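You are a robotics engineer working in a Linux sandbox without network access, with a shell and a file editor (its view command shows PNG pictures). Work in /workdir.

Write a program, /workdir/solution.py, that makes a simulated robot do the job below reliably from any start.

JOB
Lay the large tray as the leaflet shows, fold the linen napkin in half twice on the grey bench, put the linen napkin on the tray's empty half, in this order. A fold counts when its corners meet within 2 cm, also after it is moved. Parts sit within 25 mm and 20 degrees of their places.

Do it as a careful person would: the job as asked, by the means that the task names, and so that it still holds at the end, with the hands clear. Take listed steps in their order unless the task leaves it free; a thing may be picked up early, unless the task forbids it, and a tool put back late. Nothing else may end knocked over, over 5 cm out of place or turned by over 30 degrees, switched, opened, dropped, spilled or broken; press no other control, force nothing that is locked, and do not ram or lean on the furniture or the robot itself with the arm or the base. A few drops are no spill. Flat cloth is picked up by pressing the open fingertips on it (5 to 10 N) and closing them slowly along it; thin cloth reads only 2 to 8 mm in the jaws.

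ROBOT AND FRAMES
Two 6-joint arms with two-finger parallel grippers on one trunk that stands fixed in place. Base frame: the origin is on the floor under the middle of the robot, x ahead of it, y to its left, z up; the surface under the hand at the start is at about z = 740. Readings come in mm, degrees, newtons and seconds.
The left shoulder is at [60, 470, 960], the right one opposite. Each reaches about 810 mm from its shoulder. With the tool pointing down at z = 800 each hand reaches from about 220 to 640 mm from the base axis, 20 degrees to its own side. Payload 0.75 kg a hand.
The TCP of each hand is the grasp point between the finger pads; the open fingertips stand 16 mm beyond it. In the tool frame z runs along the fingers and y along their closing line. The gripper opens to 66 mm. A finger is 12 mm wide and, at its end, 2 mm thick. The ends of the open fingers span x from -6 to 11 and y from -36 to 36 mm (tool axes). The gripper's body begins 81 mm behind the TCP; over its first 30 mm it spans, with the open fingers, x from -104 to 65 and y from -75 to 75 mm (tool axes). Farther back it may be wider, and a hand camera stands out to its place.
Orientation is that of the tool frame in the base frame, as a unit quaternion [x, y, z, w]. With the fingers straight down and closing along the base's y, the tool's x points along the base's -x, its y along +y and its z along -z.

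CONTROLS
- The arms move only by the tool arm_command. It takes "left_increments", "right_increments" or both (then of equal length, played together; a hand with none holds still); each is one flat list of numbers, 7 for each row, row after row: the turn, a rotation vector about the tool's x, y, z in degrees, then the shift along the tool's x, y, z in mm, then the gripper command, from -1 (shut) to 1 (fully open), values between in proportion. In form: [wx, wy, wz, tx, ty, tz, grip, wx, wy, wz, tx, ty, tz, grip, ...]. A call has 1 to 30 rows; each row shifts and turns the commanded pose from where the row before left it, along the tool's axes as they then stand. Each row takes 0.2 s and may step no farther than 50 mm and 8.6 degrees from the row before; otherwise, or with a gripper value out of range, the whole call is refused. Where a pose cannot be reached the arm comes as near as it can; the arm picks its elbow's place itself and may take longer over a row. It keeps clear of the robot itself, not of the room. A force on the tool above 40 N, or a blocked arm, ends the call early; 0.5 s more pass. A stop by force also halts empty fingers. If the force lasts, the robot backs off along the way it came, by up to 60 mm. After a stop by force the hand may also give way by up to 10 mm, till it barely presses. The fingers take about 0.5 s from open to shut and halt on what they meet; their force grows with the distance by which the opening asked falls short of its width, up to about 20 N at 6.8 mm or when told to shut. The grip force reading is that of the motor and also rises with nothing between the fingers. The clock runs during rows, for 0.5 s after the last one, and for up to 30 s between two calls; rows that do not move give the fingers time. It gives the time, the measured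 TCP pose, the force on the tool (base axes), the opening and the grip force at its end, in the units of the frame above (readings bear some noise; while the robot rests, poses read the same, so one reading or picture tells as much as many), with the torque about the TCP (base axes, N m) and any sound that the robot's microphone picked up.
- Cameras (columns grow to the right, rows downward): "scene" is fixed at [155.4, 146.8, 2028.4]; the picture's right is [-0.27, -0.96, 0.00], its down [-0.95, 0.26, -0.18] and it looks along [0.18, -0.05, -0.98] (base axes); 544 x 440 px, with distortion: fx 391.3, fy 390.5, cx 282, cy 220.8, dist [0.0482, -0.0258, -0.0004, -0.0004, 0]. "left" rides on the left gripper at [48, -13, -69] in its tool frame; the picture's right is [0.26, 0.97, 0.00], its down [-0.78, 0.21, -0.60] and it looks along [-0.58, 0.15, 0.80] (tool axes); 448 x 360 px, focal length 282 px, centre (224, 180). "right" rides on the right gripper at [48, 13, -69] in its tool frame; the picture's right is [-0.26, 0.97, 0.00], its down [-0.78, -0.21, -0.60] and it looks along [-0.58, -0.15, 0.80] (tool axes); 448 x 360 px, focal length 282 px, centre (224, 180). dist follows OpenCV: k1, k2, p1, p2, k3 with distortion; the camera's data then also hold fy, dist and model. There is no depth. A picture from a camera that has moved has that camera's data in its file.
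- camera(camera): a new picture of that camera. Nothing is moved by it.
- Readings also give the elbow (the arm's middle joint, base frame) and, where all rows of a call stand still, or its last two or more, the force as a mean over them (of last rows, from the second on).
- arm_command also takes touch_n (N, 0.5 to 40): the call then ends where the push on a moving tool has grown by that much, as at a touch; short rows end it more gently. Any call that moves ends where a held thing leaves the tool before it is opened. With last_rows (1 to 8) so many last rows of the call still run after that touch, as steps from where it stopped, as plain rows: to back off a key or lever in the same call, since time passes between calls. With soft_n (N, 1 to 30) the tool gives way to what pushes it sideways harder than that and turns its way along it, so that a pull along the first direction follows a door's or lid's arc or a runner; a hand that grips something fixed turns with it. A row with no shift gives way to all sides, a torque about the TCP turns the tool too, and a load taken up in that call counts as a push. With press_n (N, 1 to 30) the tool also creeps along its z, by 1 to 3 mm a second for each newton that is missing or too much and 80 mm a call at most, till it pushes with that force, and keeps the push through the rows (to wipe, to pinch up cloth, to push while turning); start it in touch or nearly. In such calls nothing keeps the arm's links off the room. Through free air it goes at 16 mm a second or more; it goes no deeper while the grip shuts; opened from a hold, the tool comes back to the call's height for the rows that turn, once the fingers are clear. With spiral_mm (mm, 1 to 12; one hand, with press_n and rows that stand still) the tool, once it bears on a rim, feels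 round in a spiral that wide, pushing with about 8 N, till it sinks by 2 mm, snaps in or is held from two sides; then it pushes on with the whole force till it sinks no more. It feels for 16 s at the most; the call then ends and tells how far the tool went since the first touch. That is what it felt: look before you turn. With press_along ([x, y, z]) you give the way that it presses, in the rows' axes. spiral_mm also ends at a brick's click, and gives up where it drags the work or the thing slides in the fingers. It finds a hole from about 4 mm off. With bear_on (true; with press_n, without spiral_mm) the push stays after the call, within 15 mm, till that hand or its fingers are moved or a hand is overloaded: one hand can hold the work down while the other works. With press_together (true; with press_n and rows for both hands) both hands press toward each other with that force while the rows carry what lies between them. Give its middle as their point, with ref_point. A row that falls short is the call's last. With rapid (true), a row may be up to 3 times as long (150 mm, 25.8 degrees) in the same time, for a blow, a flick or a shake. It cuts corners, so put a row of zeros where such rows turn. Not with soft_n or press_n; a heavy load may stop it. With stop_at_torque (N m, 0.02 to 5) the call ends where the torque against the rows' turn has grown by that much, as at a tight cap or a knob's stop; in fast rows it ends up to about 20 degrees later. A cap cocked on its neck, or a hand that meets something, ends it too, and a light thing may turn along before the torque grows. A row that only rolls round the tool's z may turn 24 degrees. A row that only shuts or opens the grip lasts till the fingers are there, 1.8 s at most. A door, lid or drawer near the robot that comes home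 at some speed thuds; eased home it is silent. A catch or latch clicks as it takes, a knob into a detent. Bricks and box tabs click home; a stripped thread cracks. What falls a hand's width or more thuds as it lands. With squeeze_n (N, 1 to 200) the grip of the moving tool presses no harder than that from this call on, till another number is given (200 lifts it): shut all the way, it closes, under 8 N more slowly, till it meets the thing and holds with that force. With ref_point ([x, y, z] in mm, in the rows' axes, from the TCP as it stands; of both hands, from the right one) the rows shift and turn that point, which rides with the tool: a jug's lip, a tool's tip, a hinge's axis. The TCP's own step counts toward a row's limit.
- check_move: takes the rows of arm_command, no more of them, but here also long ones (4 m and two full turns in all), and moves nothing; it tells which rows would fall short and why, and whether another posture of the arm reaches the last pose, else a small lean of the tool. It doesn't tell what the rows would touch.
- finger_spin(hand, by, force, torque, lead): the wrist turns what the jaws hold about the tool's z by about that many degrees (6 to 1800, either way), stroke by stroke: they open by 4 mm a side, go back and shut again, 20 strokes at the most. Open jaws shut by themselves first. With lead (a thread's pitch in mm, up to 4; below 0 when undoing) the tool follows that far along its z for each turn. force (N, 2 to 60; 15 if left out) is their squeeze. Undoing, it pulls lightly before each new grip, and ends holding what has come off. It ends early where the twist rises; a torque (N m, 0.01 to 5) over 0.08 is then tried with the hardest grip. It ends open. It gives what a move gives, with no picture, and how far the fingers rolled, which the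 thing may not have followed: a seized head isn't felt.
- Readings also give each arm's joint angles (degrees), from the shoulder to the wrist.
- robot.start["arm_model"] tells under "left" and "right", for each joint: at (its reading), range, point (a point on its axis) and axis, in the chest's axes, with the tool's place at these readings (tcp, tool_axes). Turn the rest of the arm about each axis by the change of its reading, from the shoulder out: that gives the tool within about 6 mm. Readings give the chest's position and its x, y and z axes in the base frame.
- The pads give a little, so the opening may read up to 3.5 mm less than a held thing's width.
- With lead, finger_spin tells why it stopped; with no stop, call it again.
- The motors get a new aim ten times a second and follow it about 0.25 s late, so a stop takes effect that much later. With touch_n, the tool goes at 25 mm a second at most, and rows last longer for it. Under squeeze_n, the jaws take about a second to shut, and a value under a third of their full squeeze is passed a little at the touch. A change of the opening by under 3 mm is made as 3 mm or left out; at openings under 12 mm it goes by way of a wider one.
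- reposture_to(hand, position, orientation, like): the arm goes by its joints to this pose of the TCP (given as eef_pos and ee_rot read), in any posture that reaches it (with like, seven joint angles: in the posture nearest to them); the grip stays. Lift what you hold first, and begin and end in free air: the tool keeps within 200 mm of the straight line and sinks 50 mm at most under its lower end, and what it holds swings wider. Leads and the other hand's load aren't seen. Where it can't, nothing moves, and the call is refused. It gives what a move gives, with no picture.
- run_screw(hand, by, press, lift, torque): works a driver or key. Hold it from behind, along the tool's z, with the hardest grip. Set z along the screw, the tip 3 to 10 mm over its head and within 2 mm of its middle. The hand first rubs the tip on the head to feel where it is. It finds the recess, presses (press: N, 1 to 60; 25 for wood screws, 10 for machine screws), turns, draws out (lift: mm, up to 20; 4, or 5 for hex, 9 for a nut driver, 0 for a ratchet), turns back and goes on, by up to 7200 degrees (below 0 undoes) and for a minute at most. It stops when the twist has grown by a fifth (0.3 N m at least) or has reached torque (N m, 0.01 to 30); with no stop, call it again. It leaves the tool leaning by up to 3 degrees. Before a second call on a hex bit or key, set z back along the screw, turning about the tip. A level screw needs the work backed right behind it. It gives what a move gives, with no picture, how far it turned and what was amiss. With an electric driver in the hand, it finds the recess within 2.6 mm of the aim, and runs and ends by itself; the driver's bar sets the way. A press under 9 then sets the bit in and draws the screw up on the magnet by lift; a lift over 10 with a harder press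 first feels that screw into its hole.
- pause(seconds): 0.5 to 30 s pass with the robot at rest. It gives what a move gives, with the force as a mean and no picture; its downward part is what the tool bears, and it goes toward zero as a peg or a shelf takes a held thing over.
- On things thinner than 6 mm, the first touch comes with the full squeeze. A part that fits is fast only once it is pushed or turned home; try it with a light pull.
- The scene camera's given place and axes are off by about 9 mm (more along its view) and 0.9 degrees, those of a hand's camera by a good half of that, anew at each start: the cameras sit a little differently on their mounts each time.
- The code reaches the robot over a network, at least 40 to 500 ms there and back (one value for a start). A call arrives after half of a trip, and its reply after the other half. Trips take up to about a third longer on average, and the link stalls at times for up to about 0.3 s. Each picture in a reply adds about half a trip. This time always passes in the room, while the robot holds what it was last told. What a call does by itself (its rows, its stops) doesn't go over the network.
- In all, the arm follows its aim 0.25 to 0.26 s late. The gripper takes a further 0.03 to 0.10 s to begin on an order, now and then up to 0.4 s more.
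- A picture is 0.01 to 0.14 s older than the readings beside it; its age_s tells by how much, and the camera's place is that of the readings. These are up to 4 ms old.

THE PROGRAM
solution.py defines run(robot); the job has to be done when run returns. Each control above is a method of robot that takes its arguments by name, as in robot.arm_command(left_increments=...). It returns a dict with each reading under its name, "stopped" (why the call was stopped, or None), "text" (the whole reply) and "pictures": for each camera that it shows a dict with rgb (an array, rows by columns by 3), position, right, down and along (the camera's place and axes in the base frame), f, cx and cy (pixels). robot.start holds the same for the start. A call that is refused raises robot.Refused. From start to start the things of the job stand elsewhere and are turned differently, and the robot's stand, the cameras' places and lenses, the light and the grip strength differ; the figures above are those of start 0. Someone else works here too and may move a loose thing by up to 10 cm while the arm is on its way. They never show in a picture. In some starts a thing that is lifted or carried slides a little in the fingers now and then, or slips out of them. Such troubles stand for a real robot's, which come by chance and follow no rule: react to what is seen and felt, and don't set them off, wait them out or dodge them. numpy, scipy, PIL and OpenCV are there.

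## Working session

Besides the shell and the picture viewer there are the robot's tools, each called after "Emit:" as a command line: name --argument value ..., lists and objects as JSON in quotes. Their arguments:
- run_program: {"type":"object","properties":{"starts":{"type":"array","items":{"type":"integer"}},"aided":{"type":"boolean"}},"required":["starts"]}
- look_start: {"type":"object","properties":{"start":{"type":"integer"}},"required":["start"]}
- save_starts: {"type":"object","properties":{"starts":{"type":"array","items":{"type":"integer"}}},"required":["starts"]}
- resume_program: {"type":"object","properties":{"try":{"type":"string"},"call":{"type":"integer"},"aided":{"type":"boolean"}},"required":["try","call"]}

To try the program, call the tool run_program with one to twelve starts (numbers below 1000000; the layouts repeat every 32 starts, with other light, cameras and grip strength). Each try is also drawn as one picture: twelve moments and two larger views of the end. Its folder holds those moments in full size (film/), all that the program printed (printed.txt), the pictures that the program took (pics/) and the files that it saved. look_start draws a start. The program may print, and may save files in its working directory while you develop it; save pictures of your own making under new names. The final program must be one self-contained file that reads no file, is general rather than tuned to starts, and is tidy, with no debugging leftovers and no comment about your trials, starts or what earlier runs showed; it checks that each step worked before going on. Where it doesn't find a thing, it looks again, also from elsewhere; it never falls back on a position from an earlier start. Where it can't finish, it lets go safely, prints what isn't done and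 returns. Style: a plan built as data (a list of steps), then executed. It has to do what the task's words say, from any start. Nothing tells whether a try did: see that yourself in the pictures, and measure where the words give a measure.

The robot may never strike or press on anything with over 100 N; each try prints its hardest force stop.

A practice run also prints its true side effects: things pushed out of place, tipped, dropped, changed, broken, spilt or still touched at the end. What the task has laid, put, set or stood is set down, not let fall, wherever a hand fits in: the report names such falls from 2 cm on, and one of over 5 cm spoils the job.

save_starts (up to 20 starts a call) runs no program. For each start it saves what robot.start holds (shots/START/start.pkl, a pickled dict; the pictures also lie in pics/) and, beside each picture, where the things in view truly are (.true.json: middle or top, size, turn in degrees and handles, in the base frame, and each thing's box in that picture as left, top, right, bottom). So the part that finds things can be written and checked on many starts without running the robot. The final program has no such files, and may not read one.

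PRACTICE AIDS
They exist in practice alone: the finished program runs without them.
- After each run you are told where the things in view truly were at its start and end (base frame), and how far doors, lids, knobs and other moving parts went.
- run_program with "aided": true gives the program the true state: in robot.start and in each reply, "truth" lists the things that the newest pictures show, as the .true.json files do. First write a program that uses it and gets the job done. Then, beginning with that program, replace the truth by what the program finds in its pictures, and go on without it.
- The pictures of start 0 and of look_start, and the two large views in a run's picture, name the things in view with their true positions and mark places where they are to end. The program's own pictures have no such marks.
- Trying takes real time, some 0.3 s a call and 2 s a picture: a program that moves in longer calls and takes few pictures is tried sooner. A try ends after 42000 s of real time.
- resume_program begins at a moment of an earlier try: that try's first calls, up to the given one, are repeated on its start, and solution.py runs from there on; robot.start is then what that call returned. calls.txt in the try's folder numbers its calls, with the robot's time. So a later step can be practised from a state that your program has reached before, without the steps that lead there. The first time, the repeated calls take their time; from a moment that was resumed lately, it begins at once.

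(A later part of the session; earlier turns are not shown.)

```bash
cd /workdir && cat src/g_plan.py
```

```text
# The steps and the plan

def take_napkin(table, action, aim):
    """Pinches the napkin where the action's plan says, looking again and trying again where that is needed."""
    rig, napkin, doubted = table.rig, table.napkin, None
    for _ in range(6):
        poses = take_aim(table, action.plan(table, aim), doubted is not None and gap(doubted, napkin.centre) < 12)
        doubted = None if poses else napkin.centre
        if poses:
            if action.take(rig, poses) and action.run_through(rig, napkin):
                return table.locate(napkin)
            release(rig, poses)
        table.locate(napkin)
    raise Trouble("the napkin cannot be picked up")


def fold(table, action, following):
    table.locate(table.napkin)
    take_napkin(table, action, following)


def even_out(table):
    """Looks closely whether the four corners meet, and slides them together for as long as they do not."""
    rig, napkin, spread = table.rig, table.napkin, np.inf
    for attempt, height in enumerate((130, 140, 150, 140, 130)):
        corner, across = napkin.corners[1], napkin.yaw + 45
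        arm = corner_hold(table, rig.arms, corner, across)[0]
        table.send(*corner_hold(table, [arm], corner, across, 0, vec(40, 0, -height)))
        TAG[0] = "tips"  # dev
        tips = napkin.tips(rig.look(arm))
        note("RESULT tips", None if tips is None else gap(*tips), "true", true_spread(rig))  # dev
        if tips is None:
            table.locate(napkin)
            continue
        spread = gap(*tips)
        if attempt == 4 or spread < min(15 + 1.5 * napkin.slides, 18):
            break
        slide_together(table, arm, tips)
    if spread > 22:
        print("The napkin's corners are not seen to meet.")


def put_napkin(table, action, right, back):
    table.locate(table.tray)
    table.locate(table.napkin)
    goal = table.tray.spot(right, back)
    take_napkin(table, action, goal)
    note("RESULT carry", table.napkin.centre - goal, table.napkin.yaw)  # dev
    if gap(table.napkin.centre, goal) > 50:
        raise Trouble("the napkin lies off the middle of the tray's empty half")


def confirm(table, *parts):
    amiss = first_amiss(table, parts, 9)
    if amiss:
        raise Trouble(f"the {amiss[0].name} has left its place")


def saucer_place(table):
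    return table.tray.spot(88, 39), 0


def cup_place(table):
    """The cup stands in the saucer's well with its handle toward the robot."""
    return table.saucer.centre + Z * 4, table.tray.yaw + 180


def sachet_place(table):
    """The sachet goes a little farther forward where the saucer would leave no room for a finger."""
    spot, backward = table.tray.spot(86, -79), polar(table.tray.yaw)
    return spot - backward * np.clip(117 - (table.saucer.centre - spot) @ backward, 0, 10), table.tray.yaw + 90


def make_plan(table):
    """The job as a list of steps: what each does in words, its function and what that is given."""
    saucer, cup, sachet = (table.saucer, saucer_place), (table.cup, cup_place), (table.sachet, sachet_place)
    first = Fold(half=124, insets=(16, 16), nearer=(2.5, 0.5), opening=57, bias=1.8, low=7, taut=1, thickness=0,
                 lays=((360, 380, 400, 420, 440, 450, 460, 470), range(-120, 161, 20), range(-115, -64, 10),
                       (145, 165, 185)))
    second = Fold(half=46, insets=(21, 12), nearer=(1.5, 0.5), opening=60, bias=0.5, low=13, taut=0, thickness=1.85,
                  lays=(range(380, 531, 15), range(-60, 161, 20), (-15, 0, 15), (178, 205, 230)))
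    drag = Drag()
    return [
        ("calibrate the arms and the cameras", calibrate),
        ("find the things on the bench", survey),
        ("set the saucer on the tray", lay, saucer),
        ("set the cup on the saucer", lay, saucer, cup),
        ("lay the sugar sachet in front of the saucer", lay, saucer, cup, sachet),
        ("fold the napkin in half", fold, first, second),
        ("fold the napkin in half again", fold, second, drag),
        ("make the napkin's corners meet", even_out),
        ("put the napkin on the tray's empty half", put_napkin, drag, -95, 2),
        ("make the napkin's corners meet on the tray", even_out),
        ("see that the tray is still laid", confirm, saucer, cup, sachet),
    ]


def let_go_safely(table):
    """Sets down whatever a hand still holds and takes both hands clear."""
    rig = table.rig
    for arm in rig.arms:
        arm.push = 0.0
        position, axes = arm.pose
        if arm.grip < -0.9 and arm.width > 0.7:
            lower(rig, arm, (at_height(position, BENCH_Z + 25), axes), 8)
            rig.jaws([arm], arm.width + 12, squeeze_n=200)
        if position[2] < BENCH_Z + 120:
            rig.move(arm, at_height(arm.pose[0], BENCH_Z + 140), step=15)
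    table.park(*rig.arms)


@dev  # dev
def run(robot):
    table = Table(Rig(robot))
    begin(table)  # dev
    plan = make_plan(table)
    for index, (name, step, *details) in enumerate(plan):
        try:
            step(table, *details)
            done(table, name)  # dev
        except Exception as reason:
            if not isinstance(reason, Trouble): note(traceback.format_exc())  # dev
            print(f"Could not {name}: {reason}.")
            print("Not done:", "; ".join(entry[0] for entry in plan[index:]) + ".")
            note("TROUBLE", name, reason)  # dev
            break
    let_go_safely(table)
    snap(table.rig, "final", "scene")  # dev
```

```bash
cd /workdir && cat src/c_things.py
```

```text
# The things: how they look, what room they take and where they can be held

def in_frame(poses, centre, yaw):
    """Takes poses from the own frame of a thing at this place into the base frame."""
    frame = spin(Z, yaw)
    return centre + (frame @ poses[0][..., None])[..., 0], frame @ poses[1]


def stages(*poses):
    """Joins the hover, near, hold and lifted poses of some holds, which are given by their fingertips."""
    tips, axes = (np.stack(np.broadcast_arrays(*part), 1) for part in zip(*poses))
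    return tips - axes[..., 2] * TIP, axes


class Thing:
    """Something on the bench: the middle of its foot and its heading, once it has been seen.

    A thing is searched for in steps of step mm and at the headings yaws. One that is carried also names the jaws'
    opening to take it, their parting to let go, their squeeze, the widths that they read with it, the radius that it
    needs on its way (girth) and how near to its place it has to sit (tolerance).
    """

    centre, yaw = None, 0.0
    rounding, hollow = 0.0, False  # its corners' radius, and whether fingers may reach into it
    symmetry, free_turn = 180, 0  # the turn after which it looks the same, and the turn that does not matter
    least, slop = 0.4, 2.5  # the score at which it counts as seen, and how far its edges may be off
    distance, pitches = 280, (0, -15, 15)  # from where a hand looks at it
    last_look = 0  # the stage of a hold from which the hand sees it for the last time
    dock, touch = 0, 24  # how far from the front it comes to its place, and the force that ends its way down
    pace = 22  # how far it is carried in each row

    def looks(self):
        return [self.edges()]

    def find(self, view, around, reach):
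        """Score, foot and heading of what looks most like the thing within reach of a point."""
        places, yaws = grid(around, reach, self.step, around[2]), np.array(self.yaws, float)
        fits = [fit(view, edges, places, yaws, self.step, self.slop) for edges in self.looks()]
        return max(fits, key=lambda found: found[0])

    def see(self, view, around, reach, level):
        """Takes the thing's place from a view, if it shows clearly there; level gives the height that it stands on."""
        score, centre, yaw = self.find(view, at_height(around, level(around)), reach)
        note("see", self.name, score, centre, yaw)  # dev
        if score < self.least:
            return False
        if level(centre) != centre[2]:
            _, centre, yaw = self.find(view, at_height(centre, level(centre)), 2 * self.step)
        self.centre = centre
        if len(self.yaws) > 1:
            self.yaw += wrap(yaw - self.yaw, self.symmetry)
        return True

    def still_there(self, view):
        score, centre, _ = self.find(view, self.centre, 115)
        note("hover", self.name, score, centre - self.centre if score else None)  # dev
        return score > 0.08 and gap(centre, self.centre) < 9

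    def sits(self, goal, yaw, leeway):
        askew = abs(wrap(self.yaw - yaw, self.symmetry))
        note("bring", self.name, self.centre, self.yaw, "goal", goal, "off", gap(self.centre, goal), askew)  # dev
        return gap(self.centre, goal) < self.tolerance + leeway and askew <= max(11 + leeway, self.free_turn)

    def blocks(self):
        return [Block(self.centre, self.yaw, self.size, self.centre[2] + self.height, self.rounding, self.hollow)]


class Leaflet(Thing):
    name, size, height, step, yaws, least = "leaflet", (195, 420), 265, 16, range(-24, 25, 4), 0.36
    distance, pitches, slop = 520, (25, 10, 35), 14

    def edges(self):
        """A white sheet that leans back and shows six pictures of the tray."""
        face, foot = spin(Y, -63.0), -X * self.size[0] / 2

        def patch(up, left, height, width, count):
            return sides(foot + (rectangle(height, width) + vec(up, left, 0)) @ face.T, count, face[:, 2])
        pictures = [patch(up, left, 56, 112, 2) for up in (62, 185) for left in (-135, 0, 135)]
        return [(*patch(148, 0, 297, 420, 8), "light", 1), (*map(np.concatenate, zip(*pictures)), "wood", 3)]

    def blocks(self):
        return [Block(self.centre + polar(self.yaw) * 17 * k, self.yaw, (195 - 34 * k, 420), BENCH_Z + 67 * (k + 1))
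                for k in range(4)]


class Tray(Thing):
    name, size, height, rounding, hollow, floor = "tray", (266, 381), 16, 70, True, 8
    step, yaws, distance = 14, range(-90, 90, 6), 400

    def edges(self):
        quarter = vec((132, 35, 15), (128, 110, 15), (120, 137, 15), (95, 158, 15), (80, 178, 15), (55, 188, 15))
        half = np.r_[quarter, quarter[::-1] * vec(-1, 1, 1)]
        return [(*sides(np.r_[half, half * vec(-1, -1, 1)], 2), "wood", 1)]

    def spot(self, right, back):
        """A point on the tray's floor, given from its middle."""
        return self.centre + spin(Z, self.yaw) @ vec(back, -right, self.floor)


class Saucer(Thing):
    name, size, height, rounding, well = "saucer", (153, 153), 21, 76, 7
    step, yaws, symmetry, free_turn, least, distance = 10, [0], 30, 180, 0.35, 300
    opening, parting, squeeze, widths, tolerance, girth = 30, 24, 200, (1, 16), 11, 76
    pace = 7  # slowly, since its far edge would plough into the napkin if it sagged in the fingers

    def edges(self):
        return [(*circle(74, 20), "green", 1)]

    def holds(self, laid=False):
        """One finger slides in under the rim; once lifted, the hand swings down so that the saucer hangs level."""
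        around, roll, pitch = combos(range(0, 360, 15), (-90, 90), (50, 42))
        out, axes = polar(around), tool(around + 180, pitch, roll)
        tips = out * 64 + Z * 5.2 + tool(around + 180, pitch + 90)[..., 2] * self.opening / 2
        return stages((tips + out * 50 + Z * 55, axes), (tips + out * 17 + Z * (11 if laid else 3), axes), (tips, axes),
                      (tips + Z * 42, tool(around + 180, 64, roll))), (pitch - 50) / 4


class Cup(Thing):
    name, size, height, rounding = "cup", (104, 104), 63, 52
    step, yaws, symmetry, least, pitches, last_look, hints = 6, [0], 360, 0.38, (-12, 18, 0), 1, 0
    opening, parting, squeeze, widths, tolerance, girth, touch = 36, 24, 200, (1, 12), 9, 56, 8

    def looks(self):
        """The white rim stands out from a dark ground; over white cloth it does so only from the shaded inside."""
        rim = [(*circle(50, 62.5), "line", 4), (*circle(52, 61), "light", 1), (*circle(52, 61), "green", -1)]
        return rim, [*rim, (*circle(47.5, 62), "light", -3)]

    def see(self, view, *where):
        """The cup counts as seen only with its handle, whose heading is the cup's; unclear views of that add up."""
        if not super().see(view, *where):
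            return False
        yaws, bow = np.arange(0, 360.0, 2), np.radians(np.arange(-90, 91, 15))
        ring = np.c_[68 + 13 * np.cos(bow), 0 * bow, 37 + 14 * np.sin(bow)]
        points = [self.centre + ring @ np.swapaxes(spin(Z, yaws + aside), 1, 2) for aside in (0, -16, 16)]
        scores = sum(contrast(view, "glaze", points[0], beside).mean(1) for beside in points[1:]) / 2
        scores = ndimage.gaussian_filter1d(scores, 1.5, mode="wrap") + self.hints
        yaw = wrap(yaws[scores.argmax()])
        clear = scores.max() > scores[np.abs(wrap(yaws - yaw)) > 20].max() + 0.2
        note("handle", scores.max(), yaw, clear)  # dev
        self.yaw, self.hints = (yaw, 0) if clear else (self.yaw, scores)
        return clear

    def blocks(self):
        handle = Block(self.centre + polar(self.yaw) * 65, self.yaw, (40, 14), self.centre[2] + 56, 7)
        return [*super().blocks(), handle]

    def holds(self, laid=False):
        """The wall is pinched just under the rim, away from the handle."""
        around, roll, skew = combos(range(45, 316, 15), (-90, 90), (-66, -52, -36, -18, 0, 18, 36, 52, 66))
        axes, steep = (tool(around + 180, 13, roll) @ spin(Y, angle) for angle in (skew, np.clip(skew, -36, 36)))
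        tips = polar(around) * 47.5 + Z * 55 + axes[..., 2] * TIP
        return stages((tips - steep[..., 2] * 75, axes), (tips - steep[..., 2] * 32, axes), (tips, axes),
                      (tips + Z * (68 if laid else 46), axes)), -np.abs(skew) / 18


class Holder(Thing):
    name, size, height = "sugar holder", (40, 64), 24


class Sachet(Thing):
    """Its heading runs through its face while it stands in the holder, and along its length once it lies."""

    name, standing = "sugar sachet", True
    step, yaws, least, distance, pitches = 6, range(-90, 90, 12), 0.45, 260, (5, 20, -10)
    opening, parting, squeeze, widths, tolerance, girth, dock = 66, 58, 5, (42, 54), 13, 44, 35

    def __init__(self, holder):
        self.holder = holder

    size = property(lambda self: (6, 50) if self.standing else (72, 50))
    height = property(lambda self: 77 if self.standing else 5)
    hollow = property(lambda self: not self.standing)

    def edges(self):
        if not self.standing:
            return [(*sides(rectangle(*self.size, 3), 8), "maroon", 1)]
        points, outs = sides(vec((0, -25, 24), (0, 25, 24), (0, 25, 77), (0, -25, 77)), 8, X)
        return [(points[12:28], outs[12:28], "maroon", 2), (*sides(rectangle(*self.holder.size, 8), 5), "green", 1)]

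    def see(self, view, around, reach, level):
        """It is looked for as it was last known, standing or lying, and then the other way."""
        for _ in range(2):
            if super().see(view, around, reach, level):
                if self.standing:
                    self.holder.centre, self.holder.yaw = self.centre, self.yaw
                return True
            self.standing = not self.standing
        return False

    def holds(self, laid=False):
        """It is held by its side edges near one end, so that it can swing flat between the fingertips."""
        end, roll, pitch, skew, lean = combos((0, 180), (0, 180), range(5, 56, 10), (0, -10, 10, -20, 20), (25, 35))
        if self.standing and not laid:
            axes = spin(X, skew) @ tool(end, pitch, roll)
            tips, lift = Z * (63 - np.abs(skew[:, None]) * 0.4) + axes[..., 2] * 6, 42
        else:
            axes = tool(end, -lean, roll)
            tips, lift = polar(end) * 20 + Z * 4.5, 50
        fingers = axes[..., 2]
        liking = -np.abs(pitch + lean - 70) / 20 - np.abs(skew) / 5
        return stages(*((tips + shift, axes) for shift in (-fingers * 75, -fingers * 30, 0, Z * lift))), liking


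class Napkin(Thing):
    """Its own y points to an open edge; once it is folded twice, its own x points to the second crease."""

    name, size, height, folds, slides = "napkin", (NAPKIN_SIDE, NAPKIN_SIDE), 8, 0, 0
    step, least, slop, distance, pitches = 12, 0.5, 7, 400, (-15, 0, -15)
    sizes = [size], [(NAPKIN_SIDE, 122), (NAPKIN_SIDE, 100)], [(124, 124), (102, 124), (124, 102), (102, 102)]

    symmetry = property(lambda self: 180 if self.folds == 1 else 90)
    yaws = property(lambda self: self.yaw + np.arange(-self.symmetry / 2, self.symmetry / 2, 5))

    def edges(self):
        return [(*sides(rectangle(*self.size, 1), 12), "cloth", 1)]

    def outline(self, centre, yaw):
        """The corners of the napkin's ideal shape at a place."""
        return centre + rectangle(*self.size, 0.5 + self.folds) @ spin(Z, yaw).T

    @staticmethod
    def brightness(view):
        return np.exp(view.colours["cloth"] / 4)

    def see(self, view, *where):
        """It is looked for in narrower sizes too, since the creases take up more or less of the cloth."""
        for self.size in self.sizes[self.folds]:
            if super().see(view, *where) and self.measure(view):
                return True
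        return False

    def measure(self, view):
        """Finds the corners that it really has, its rim where that lies flat and the middles of two opposite sides."""
        corners = ideal = self.outline(self.centre, self.yaw)
        scale = view.lens[0, 0] / self.distance
        for reach in (14, 7, 4):
            points, outs = sides(corners, 20)
            trace = Trace(view, self.brightness(view), points, np.cross(Z, outs), reach * scale)
            rim = view.onto(trace.pixels, ideal[0, 2])

            def moved(x):
                return ideal + np.c_[x.reshape(4, 2), np.zeros(4)]

            def misfit(x):
                points, outs = sides(moved(x), 20)
                return np.r_[((points - rim) * outs).sum(1)[trace.good], x / 30, (pdist(moved(x)) - pdist(ideal)) / 12]
            corners = moved(least_squares(misfit, (corners - ideal)[:, :2].ravel(), loss="soft_l1").x)
        to_creases = ((corners[3] - rim) @ polar(self.yaw + vec(-90, 0)).T)[:, :self.folds]
        flat = trace.good & (to_creases > 42).all(1)
        self.corners, self.rim, self.tangents = corners, rim[flat], np.cross(Z, outs)[flat]
        if self.folds == 2:
            self.centre, self.yaw = at_height(corners.mean(0), self.centre[2]), heading(corners[3] - corners[1]) + 45
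        self.waist = np.median(np.where(trace.good[:, None], rim, points).reshape(4, 20, 3)[::2, 7:13], axis=1)
        note("corners", corners[:, :2].round(1).tolist(), trace.good.reshape(4, -1).sum(1))  # dev
        return trace.good.reshape(4, -1).sum(1).min() > 4 and flat.sum() > 9

    def as_seen(self, view, point):
        """Where a hand that has this view finds a point of the napkin; None if the napkin no longer lies there."""
        play = 20, 20, 3, 0.05, 0.05, 0.5
        shifted, trace = register(view, self.brightness(view), self.rim, self.tangents, 10, play)
        seen = at_height(view.origin + view.axes @ shifted.axes.T @ (point - shifted.origin), point[2])
        note("as seen", seen - point, int(trace.good.sum()), len(self.rim))  # dev
        return seen if trace.good.sum() > 9 and gap(seen, point) < 7 else None

    def tips(self, view):
        """The two layers' corners that lie farthest apart, or None; the outline shows some, the stripes the top one."""
        corner, outward = self.corners[1], polar(self.yaw + 135)
        points = grid(corner, 76, 0.5, corner[2] - 1).reshape(305, 305, 3)
        hidden = np.isnan(view.colours["light"])[..., None]
        rgb = sample(np.where(hidden, np.nan, cv2.GaussianBlur(view.rgb, (0, 0), 0.6)), view.project(points))
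        white, red = rgb.min(2), np.log((rgb[..., 0] + 4) / (rgb[..., 1] + 4))
        beside, shown, away = self.blocks()[0].beside(points), np.isfinite(white), gap(points, corner)
        inside, outside = shown & (beside < -8) & (away < 75), shown & (beside > 12) & (away < 54)
        if min(inside.sum(), outside.sum()) < 500 or shown[away < 34].mean() < 0.8:
            return None
        bright = white > (np.median(white[inside]) + np.percentile(white[outside], 75)) / 2
        cloth = ndimage.binary_fill_holes(closed(largest(bright & (away < 72)), 7))
        if away[cloth].min() > 20:
            self.corners[1] = points[cloth][away[cloth].argmin()] + Z
            return self.tips(view)
        share = ndimage.gaussian_filter(np.where(shown, cloth, np.nan), 6, truncate=2)
        tips, ahead = points[cloth & (share < 0.425) & (away < 36)], np.where(cloth, points @ outward, -np.inf)
        on_free_edge = cloth & (share < 0.46) & (away < 60) & ((points - corner) @ polar(self.yaw) < 12)
        strays = points[on_free_edge & (ahead == ndimage.maximum_filter(ahead, 19))]
        inside &= ndimage.binary_erosion(closed(bright, 15), iterations=12, border_value=1)
        if not inside.any():
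            return None
        parts = ndimage.label(inside & (red > np.percentile(red[inside], (50, 98)).mean()))[0]
        stripes = points[(parts > 0) & (np.bincount(parts.ravel())[parts] > 200)]
        if not len(tips) or not len(stripes):
            return None
        top = stripes[np.argmax(stripes @ outward)] + outward * 30.5
        tips = np.r_[tips[tips @ outward > np.max(tips @ outward) - 13], strays, [top]]
        self.dbg = points[cloth & ~ndimage.binary_erosion(cloth)]  # dev
        return tips[list(np.unravel_index(gap(tips[:, None], tips).argmax(), (len(tips),) * 2))]
```

```bash
cd /workdir && cat src/a_base.py
```

```text
"""Lays the coffee tray as the leaflet shows, folds the napkin in half twice and puts it on the tray's empty half.

Lengths are in mm, angles in degrees. A pose is a pair (position, axes) in the base frame, whose axes are the columns
of a rotation matrix. The job itself is the list of steps in make_plan, at the end of this file.
"""

import copy

import cv2
import numpy as np
from scipy import ndimage
from scipy.optimize import least_squares
from scipy.spatial.distance import pdist
from scipy.spatial.transform import Rotation

X, Y, Z = np.eye(3)
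BENCH_Z = 740.0
NAPKIN_SIDE = 280.0
TIP = 16.0  # from the grasp point to the fingertips
FRICTION = np.array([0.15, 0.9, 0.42, 0.15, 0.2, 0.12])  # degrees by which each joint trails its aim
STIFFNESS = np.array([2.5, 3.4, 4.8, 2.0, 3.0, 2.0])  # N m for each degree
ENOUGH = 9.0  # the ease beyond which a pose gets no better


class Trouble(Exception):
    """A step cannot go on as planned."""


# Geometry

def vec(*values):
    return np.array(values, float)


def unit(v):
    return v / np.linalg.norm(v, axis=-1, keepdims=True)


def spin(axis, degrees):
    """Rotation matrices about a unit axis; both may be arrays."""
    cross = np.cross(np.eye(3), axis[..., None, :])
    angle = np.radians(degrees)[..., None, None]
    return np.eye(3) + np.sin(angle) * cross + (1 - np.cos(angle)) * (cross @ cross)


def turn(rotation_vector):
    return Rotation.from_rotvec(np.radians(rotation_vector)).as_matrix()


def turn_of(matrix):
    return np.degrees(Rotation.from_matrix(matrix).as_rotvec())


def heading(v):
    return np.degrees(np.arctan2(v[..., 1], v[..., 0]))


def polar(degrees):
    a = np.radians(degrees)
    return np.stack([np.cos(a), np.sin(a), np.zeros_like(a)], -1)


def wrap(degrees, period=360.0):
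    return (degrees + period / 2) % period - period / 2


def at_height(point, z):
    return point * (X + Y) + Z * z


def gap(a, b):
    """Distance as seen from above."""
    return np.linalg.norm((a - b)[..., :2], axis=-1)


def tool(yaw, pitch=0.0, roll=0.0):
    """Fingers down, swung by pitch toward the heading yaw, then rolled about themselves."""
    return spin(Z, yaw) @ spin(Y, 180 - pitch) @ spin(Z, roll)


def combos(*ranges):
    """Every combination of the values, as one flat array for each range."""
    return [v.ravel() for v in np.meshgrid(*[np.array(r, float) for r in ranges], indexing="ij")]


def row_count(start, end, step, swing):
    shift, angle = np.linalg.norm(end[0] - start[0]), np.linalg.norm(turn_of(start[1].T @ end[1]))
    return int(np.ceil(max(shift / step, angle / swing, 1)))


def between(start, end, count):
    """Evenly spaced poses after the start, up to the end."""
    whole = turn_of(start[1].T @ end[1])
    return [(start[0] + (end[0] - start[0]) * t, start[1] @ turn(whole * t)) for t in np.arange(1, count + 1) / count]


class View:
    """A picture together with its camera's lens and place."""

    def __init__(self, picture):
        self.rgb = np.asarray(picture["rgb"], np.float32)
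        self.origin = np.array(picture["position"], float)
        u, _, vt = np.linalg.svd(np.column_stack([picture["right"], picture["down"], picture["along"]]))
        self.axes = u @ vt
        self.lens = np.array([[picture["f"], 0, picture["cx"] - 0.5],
                              [0, picture.get("fy", picture["f"]), picture["cy"] - 0.5], [0, 0, 1.0]])
        self.distortion = np.array(picture.get("dist", np.zeros(5)), float)
        self.colours = colours(self.rgb)

    def placed(self, origin, axes):
        view = copy.copy(self)
        view.origin, view.axes = origin, axes
        return view

    def shifted(self, change):
        return self.placed(self.origin + change[:3], turn(change[3:6]) @ self.axes)

    def project(self, points):
        q = (points - self.origin) @ self.axes
        depth = np.maximum(q[..., 2], 1.0)
        x, y = q[..., 0] / depth, q[..., 1] / depth
        k1, k2, p1, p2, k3 = self.distortion
        r = np.minimum(x * x + y * y, 1.5)
        scale = 1 + r * (k1 + r * (k2 + r * k3))
        u = x * scale + 2 * p1 * x * y + p2 * (r + 2 * x * x)
        v = y * scale + 2 * p2 * x * y + p1 * (r + 2 * y * y)
        return np.stack([u, v], -1) * self.lens.diagonal()[:2] + self.lens[:2, 2]

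    def rays(self, pixels):
        pixels = np.asarray(pixels, float)
        flat = cv2.undistortPoints(pixels.reshape(-1, 1, 2), self.lens, self.distortion).reshape(pixels.shape)
        return np.concatenate([flat, np.ones(pixels.shape[:-1] + (1,))], -1) @ self.axes.T

    def onto(self, pixels, z):
        rays = self.rays(pixels)
        return self.origin + rays * ((z - self.origin[2]) / rays[..., 2:])


def sample(image, pixels):
    """The image's values at the pixels; NaN outside of it."""
    flat = np.clip(pixels, -9999, 9999).astype(np.float32).reshape(-1, 1, 2)
    values = [cv2.remap(image.astype(np.float32), part, None, cv2.INTER_LINEAR, borderValue=(np.nan,) * 3)
              for part in np.array_split(flat, len(flat) // 30000 + 1)]
    return np.concatenate(values).reshape(pixels.shape[:-1] + image.shape[2:])


class Block:
    """An upright box with rounded corners that the hands keep away from."""

    def __init__(self, centre, yaw, size, top, radius=0.0, hollow=False):
        self.centre, self.axes, self.top, self.radius = centre, spin(Z, yaw), top, radius
        self.half, self.hollow = np.array(size) / 2 - radius, hollow

    def beside(self, points):
        """Distance as seen from above; below 0 inside."""
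        dx, dy = points[..., 0] - self.centre[0], points[..., 1] - self.centre[1]
        u, v = (np.abs(dx * self.axes[0, k] + dy * self.axes[1, k]) - self.half[k] for k in (0, 1))
        return np.sqrt(np.maximum(u, 0) ** 2 + np.maximum(v, 0) ** 2) + np.minimum(np.maximum(u, v), 0) - self.radius

    def distance(self, points):
        return np.maximum(self.beside(points), points[..., 2] - self.top)


PLATFORM = Block(vec(-115, 0, 0), 0, (600, 1300), 842)


def hull(position, axes, opening=66.0):
    """Points on the outside of a hand: both fingers first, then the body, the camera and the wrist."""
    fingers = [(x * (1 + back / 50), side * (opening / 2 + 3 + min(back / 2, 40)), TIP - back)
               for back in (0, 20, 45, 70) for x in (-6, 11) for side in (-1, 1)]
    rail = [(x, y, z) for x in (-30, 30) for y in (-75, -40, 0, 40, 75) for z in (-81, -115)]
    cameras = [(x, y, z) for x, front in ((65, -62), (-65, -81), (-104, -81))
               for y in (-30, 0, 30) for z in (front, -140)]
    wrist = [(x, y, -200) for x in (-45, 45) for y in (-45, 45)]
    return position[..., None, :] + np.array(fingers + rail + cameras + wrist) @ np.swapaxes(axes, -1, -2)


def clearance(position, axes, blocks, opening=66.0):
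    """How near a hand at these poses comes to the blocks; the fingers may reach the bench and into hollow blocks."""
    points = hull(position, axes, opening)
    middle, lowest = points.mean(-2), points[..., 2].min(-1)
    gaps = np.array(points[..., 16:, 2].min(-1) - BENCH_Z)
    for block in (PLATFORM, *blocks):
        near = (block.beside(middle) < 200) & (lowest < block.top + 40)
        gaps[near] = np.minimum(gaps[near], block.distance(points[near][:, 16 * block.hollow:]).min(-1))
    return gaps


def ease(arm, position, axes, blocks, opening=66.0):
    """How comfortably poses are reached, in degrees of slack or halves of millimetres of spare room."""
    return np.minimum(arm.slack(position, axes), clearance(position, axes, blocks, opening) / 2)


# The robot

class Arm:
    """One arm: its kinematics, its calibration, what it was told and what it reads."""

    def __init__(self, name, start):
        self.name = name
        self.side = 1.0 if name == "left" else -1.0
        model = start["arm_model"][name]
        points = np.array(model["point"])
        self.shoulder = points[1] + start["chest position"]
        upper = points[3] - points[1]
        self.upper = np.linalg.norm(upper)
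        self.forearm = np.linalg.norm(points[5] - points[3])
        self.hand = np.linalg.norm(model["tcp"] - points[5])
        self.bend = np.degrees(np.arctan2(upper @ np.cross(model["axis"][1], Z), upper[2])) - model["at"][1]
        self.limits = np.delete(model["range"], 2, axis=0)
        self.errors, self.lean, self.push = np.zeros(12), np.zeros(6), 0.0
        self.read(start)
        self.aim, self.grip = self.reading, 1.0
        camera = View(start["pictures"][name])
        self.mount = self.reading[1].T @ (camera.origin - self.reading[0]), self.reading[1].T @ camera.axes

    def read(self, reply):
        name = self.name
        self.reading = vec(*reply[name + "_eef_pos"]), Rotation.from_quat(reply[name + "_ee_rot"]).as_matrix()
        self.angles = np.delete(reply[name + "_joint angles"], 2)
        self.width, self.grip_force = reply[name + "_width"], reply[name + "_finger_force"]
        self.force = np.array(reply.get(name + "_mean force", reply[name + "_contact_force"]))  # dev

    def pose_at(self, q):
        """The tool's position and axes at these joint angles."""
        q = np.moveaxis(q, -1, 0)
        swing = spin(Z, -self.side * q[0])
        upper, forearm = swing @ spin(Y, q[1] + self.bend), swing @ spin(Y, q[1] + q[2])
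        axes = forearm @ spin(Z, -self.side * q[3]) @ spin(Y, q[4]) @ spin(Z, -self.side * q[5])
        wrist = self.shoulder + upper[..., 2] * self.upper + forearm[..., 2] * self.forearm
        return wrist + axes[..., 2] * self.hand, axes

    def joints(self, position, axes):
        """Joint angles for tool poses; too far away, those of the arm stretched out toward them."""
        wrist = position - self.hand * axes[..., 2] - self.shoulder
        span, swing = np.linalg.norm(wrist, axis=-1), heading(wrist)
        lean = np.degrees(np.arccos(wrist[..., 2] / span))

        def corner(near, far):
            return np.degrees(np.arccos(np.clip((near ** 2 + span ** 2 - far ** 2) / (2 * near * span), -1, 1)))
        up, fore = lean - corner(self.upper, self.forearm), lean + corner(self.forearm, self.upper)
        m = np.swapaxes(spin(Z, swing) @ spin(Y, fore), -1, -2) @ axes
        pitch = np.degrees(np.arccos(np.clip(m[..., 2, 2], -1, 1)))
        roll = heading(m[..., 2, :] * vec(-1, 1, 0))
        return np.stack([-self.side * swing, up - self.bend, fore - up + self.bend,
                         -self.side * heading(m[..., 2]), pitch, -self.side * roll], -1)

    def slack(self, position, axes):
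        """Degrees left to the nearest joint limit or singular posture at these poses; below 0 out of reach."""
        q = self.joints(position, axes) - self.errors[:6]
        singular = np.stack([(q[..., 2] - self.bend - 12) / 2, q[..., 4] - 8, 120 - abs(q[..., 3])], -1)
        return np.concatenate([q - self.limits[:, 0], self.limits[:, 1] - q, singular], -1).min(-1)

    def corrected(self, pose, q, offsets):
        """The pose to which the joint offsets move a pose that is read at the angles q."""
        p0, axes0 = self.pose_at(q)
        p1, axes1 = self.pose_at(q + offsets)
        return pose[0] + p1 - p0, axes1 @ axes0.T @ pose[1]

    @property
    def pose(self):
        """Where the tool really is."""
        return self.corrected(self.reading, self.angles, self.errors[:6])

    def aim_for(self, q):
        """The aim that brings the joints to rest at the readings q, against their friction, pushing down as set."""
        levers = (self.pose_at(q)[0] - self.pose_at(q + np.eye(6))[0])[:, 2] / np.radians(1000)
        return self.pose_at(q + self.lean * FRICTION + self.push * levers / STIFFNESS)

    def aims_along(self, poses):
        """The present aim, then those that take the tool through the poses."""
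        aims, before = [self.aim], self.joints(*self.reading)
        for pose in poses:
            q = self.joints(*pose) - self.errors[:6]
            self.lean = np.clip(self.lean + wrap(q - before) / 0.15, -1, 1)
            aims.append(self.aim_for(q))
            before = q
        return aims

    def settle(self):
        """Reckons the present aim from where the arm has come to rest."""
        self.aim = self.aim_for(self.joints(*self.reading))

    def mounted(self, view, errors):
        """The view of the hand's camera in the tool frame."""
        return view.placed(self.mount[0] + errors[6:9], turn(errors[9:12]) @ self.mount[1])

    def calibrated(self, view, q, errors):
        """The view of the hand's camera, put where it really was."""
        axes = view.axes @ self.mount[1].T
        position, axes = self.corrected((view.origin - axes @ self.mount[0], axes), q, errors[:6])
        view = self.mounted(view, errors)
        return view.placed(position + axes @ view.origin, axes @ view.axes)


class Rig:
    """Both arms and the cameras, driven in calibrated base coordinates."""

    def __init__(self, robot):
        self.robot = robot
        self.left, self.right = Arm("left", robot.start), Arm("right", robot.start)
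        self.arms = self.left, self.right
        self.scene_error = np.zeros(6)
        self.reply = robot.start  # dev

    def other(self, arm):
        return self.left if arm is self.right else self.right

    def send(self, rows, **options):
        """Plays rows of (position, axes, grip) as the arms' aims; returns why it stopped, if it did."""
        for first in range(0, len(next(iter(rows.values()))), 30):
            increments = {}
            for arm, poses in rows.items():
                numbers = []
                for position, axes, grip in poses[first:first + 30]:
                    numbers += [*turn_of(arm.aim[1].T @ axes), *(arm.aim[1].T @ (position - arm.aim[0])), grip]
                    arm.aim, arm.grip = (position, axes), grip
                increments[arm.name + "_increments"] = [round(float(n), 5) for n in numbers]
            reply = self.robot.arm_command(**increments, **options)
            self.reply = reply  # dev
            for arm in self.arms:
                arm.read(reply)
            stopped = reply["stopped"] or next((key for key in reply if "out of reach" in key), None)
            if stopped:
                for arm in rows:
                    arm.aim = arm.reading
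                return stopped
        return None

    def follow(self, paths, step=30.0, swing=6.0, rest=1, touching=False, **options):
        """Moves the arms together through their lists of (position, axes), at most step mm and swing degrees a row."""
        poses = {arm: [arm.pose] for arm in paths}
        for k in range(len(next(iter(paths.values())))):
            legs = {arm: (poses[arm][-1], path[k]) for arm, path in paths.items()}
            count = max(row_count(*leg, step, swing) for leg in legs.values())
            for arm, leg in legs.items():
                poses[arm] += between(*leg, count)
        aims = {arm: arm.aims_along(poses[arm][1:]) for arm in paths}
        rows = {arm: [] for arm in paths}
        for k in range(1, len(next(iter(aims.values())))):
            count = max(row_count(aims[arm][k - 1], aims[arm][k], 48, 8.3) for arm in paths)
            for arm in paths:
                rows[arm] += [(*pose, arm.grip) for pose in between(aims[arm][k - 1], aims[arm][k], count)]
        stopped = self.send({arm: rows[arm] + rows[arm][-1:] * rest for arm in paths}, **options)
        if rest and not touching:
            for arm in paths:
                arm.settle()
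        return stopped

    def move(self, arm, position, axes=None, **options):
        return self.follow({arm: [(position, arm.pose[1] if axes is None else axes)]}, **options)

    def travel(self, goals, blocks=(), rest=1):
        """Swings the hands through free air to these poses, arching over what is in the way."""
        t = np.linspace(0, 1, 13)[1:, None]
        arches = np.sqrt(4 * t * (1 - t)) * vec(0, -1, 0, 0, 0, 0) * vec(0, 6, 12, 20, 30)[:, None, None]
        paths = {}
        for arm, goal in goals.items():
            start, end = arm.joints(*arm.pose), arm.joints(*goal)
            positions, axes = arm.pose_at(start + (end - start) * t + arches)
            room = np.minimum(clearance(positions, axes, blocks), positions[..., 2] - BENCH_Z - TIP)[:, :-1].min(1)
            best = np.argmax(np.minimum(room, 35) - np.arange(len(room)))
            paths[arm] = list(zip(positions[best], axes[best]))
        return self.follow(paths, step=45.0, swing=8.0, rest=rest)

    def jaws(self, arms, *widths, rest=2, **options):
        """Takes the fingers through these openings in mm, one a row."""
        grips = [np.clip(width / 33.0 - 1, -1, 1) for width in (*widths, *widths[-1:] * rest)]
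        return self.send({arm: [(*arm.aim, grip) for grip in grips] for arm in arms}, **options)

    def picture(self, name):
        return View(self.robot.camera(camera=name)["pictures"][name])

    def look(self, arm=None):
        """A new calibrated view from a hand's camera, or from the scene camera."""
        if arm is None:
            return self.picture("scene").shifted(self.scene_error)
        return arm.calibrated(self.picture(arm.name), arm.angles, arm.errors)
```

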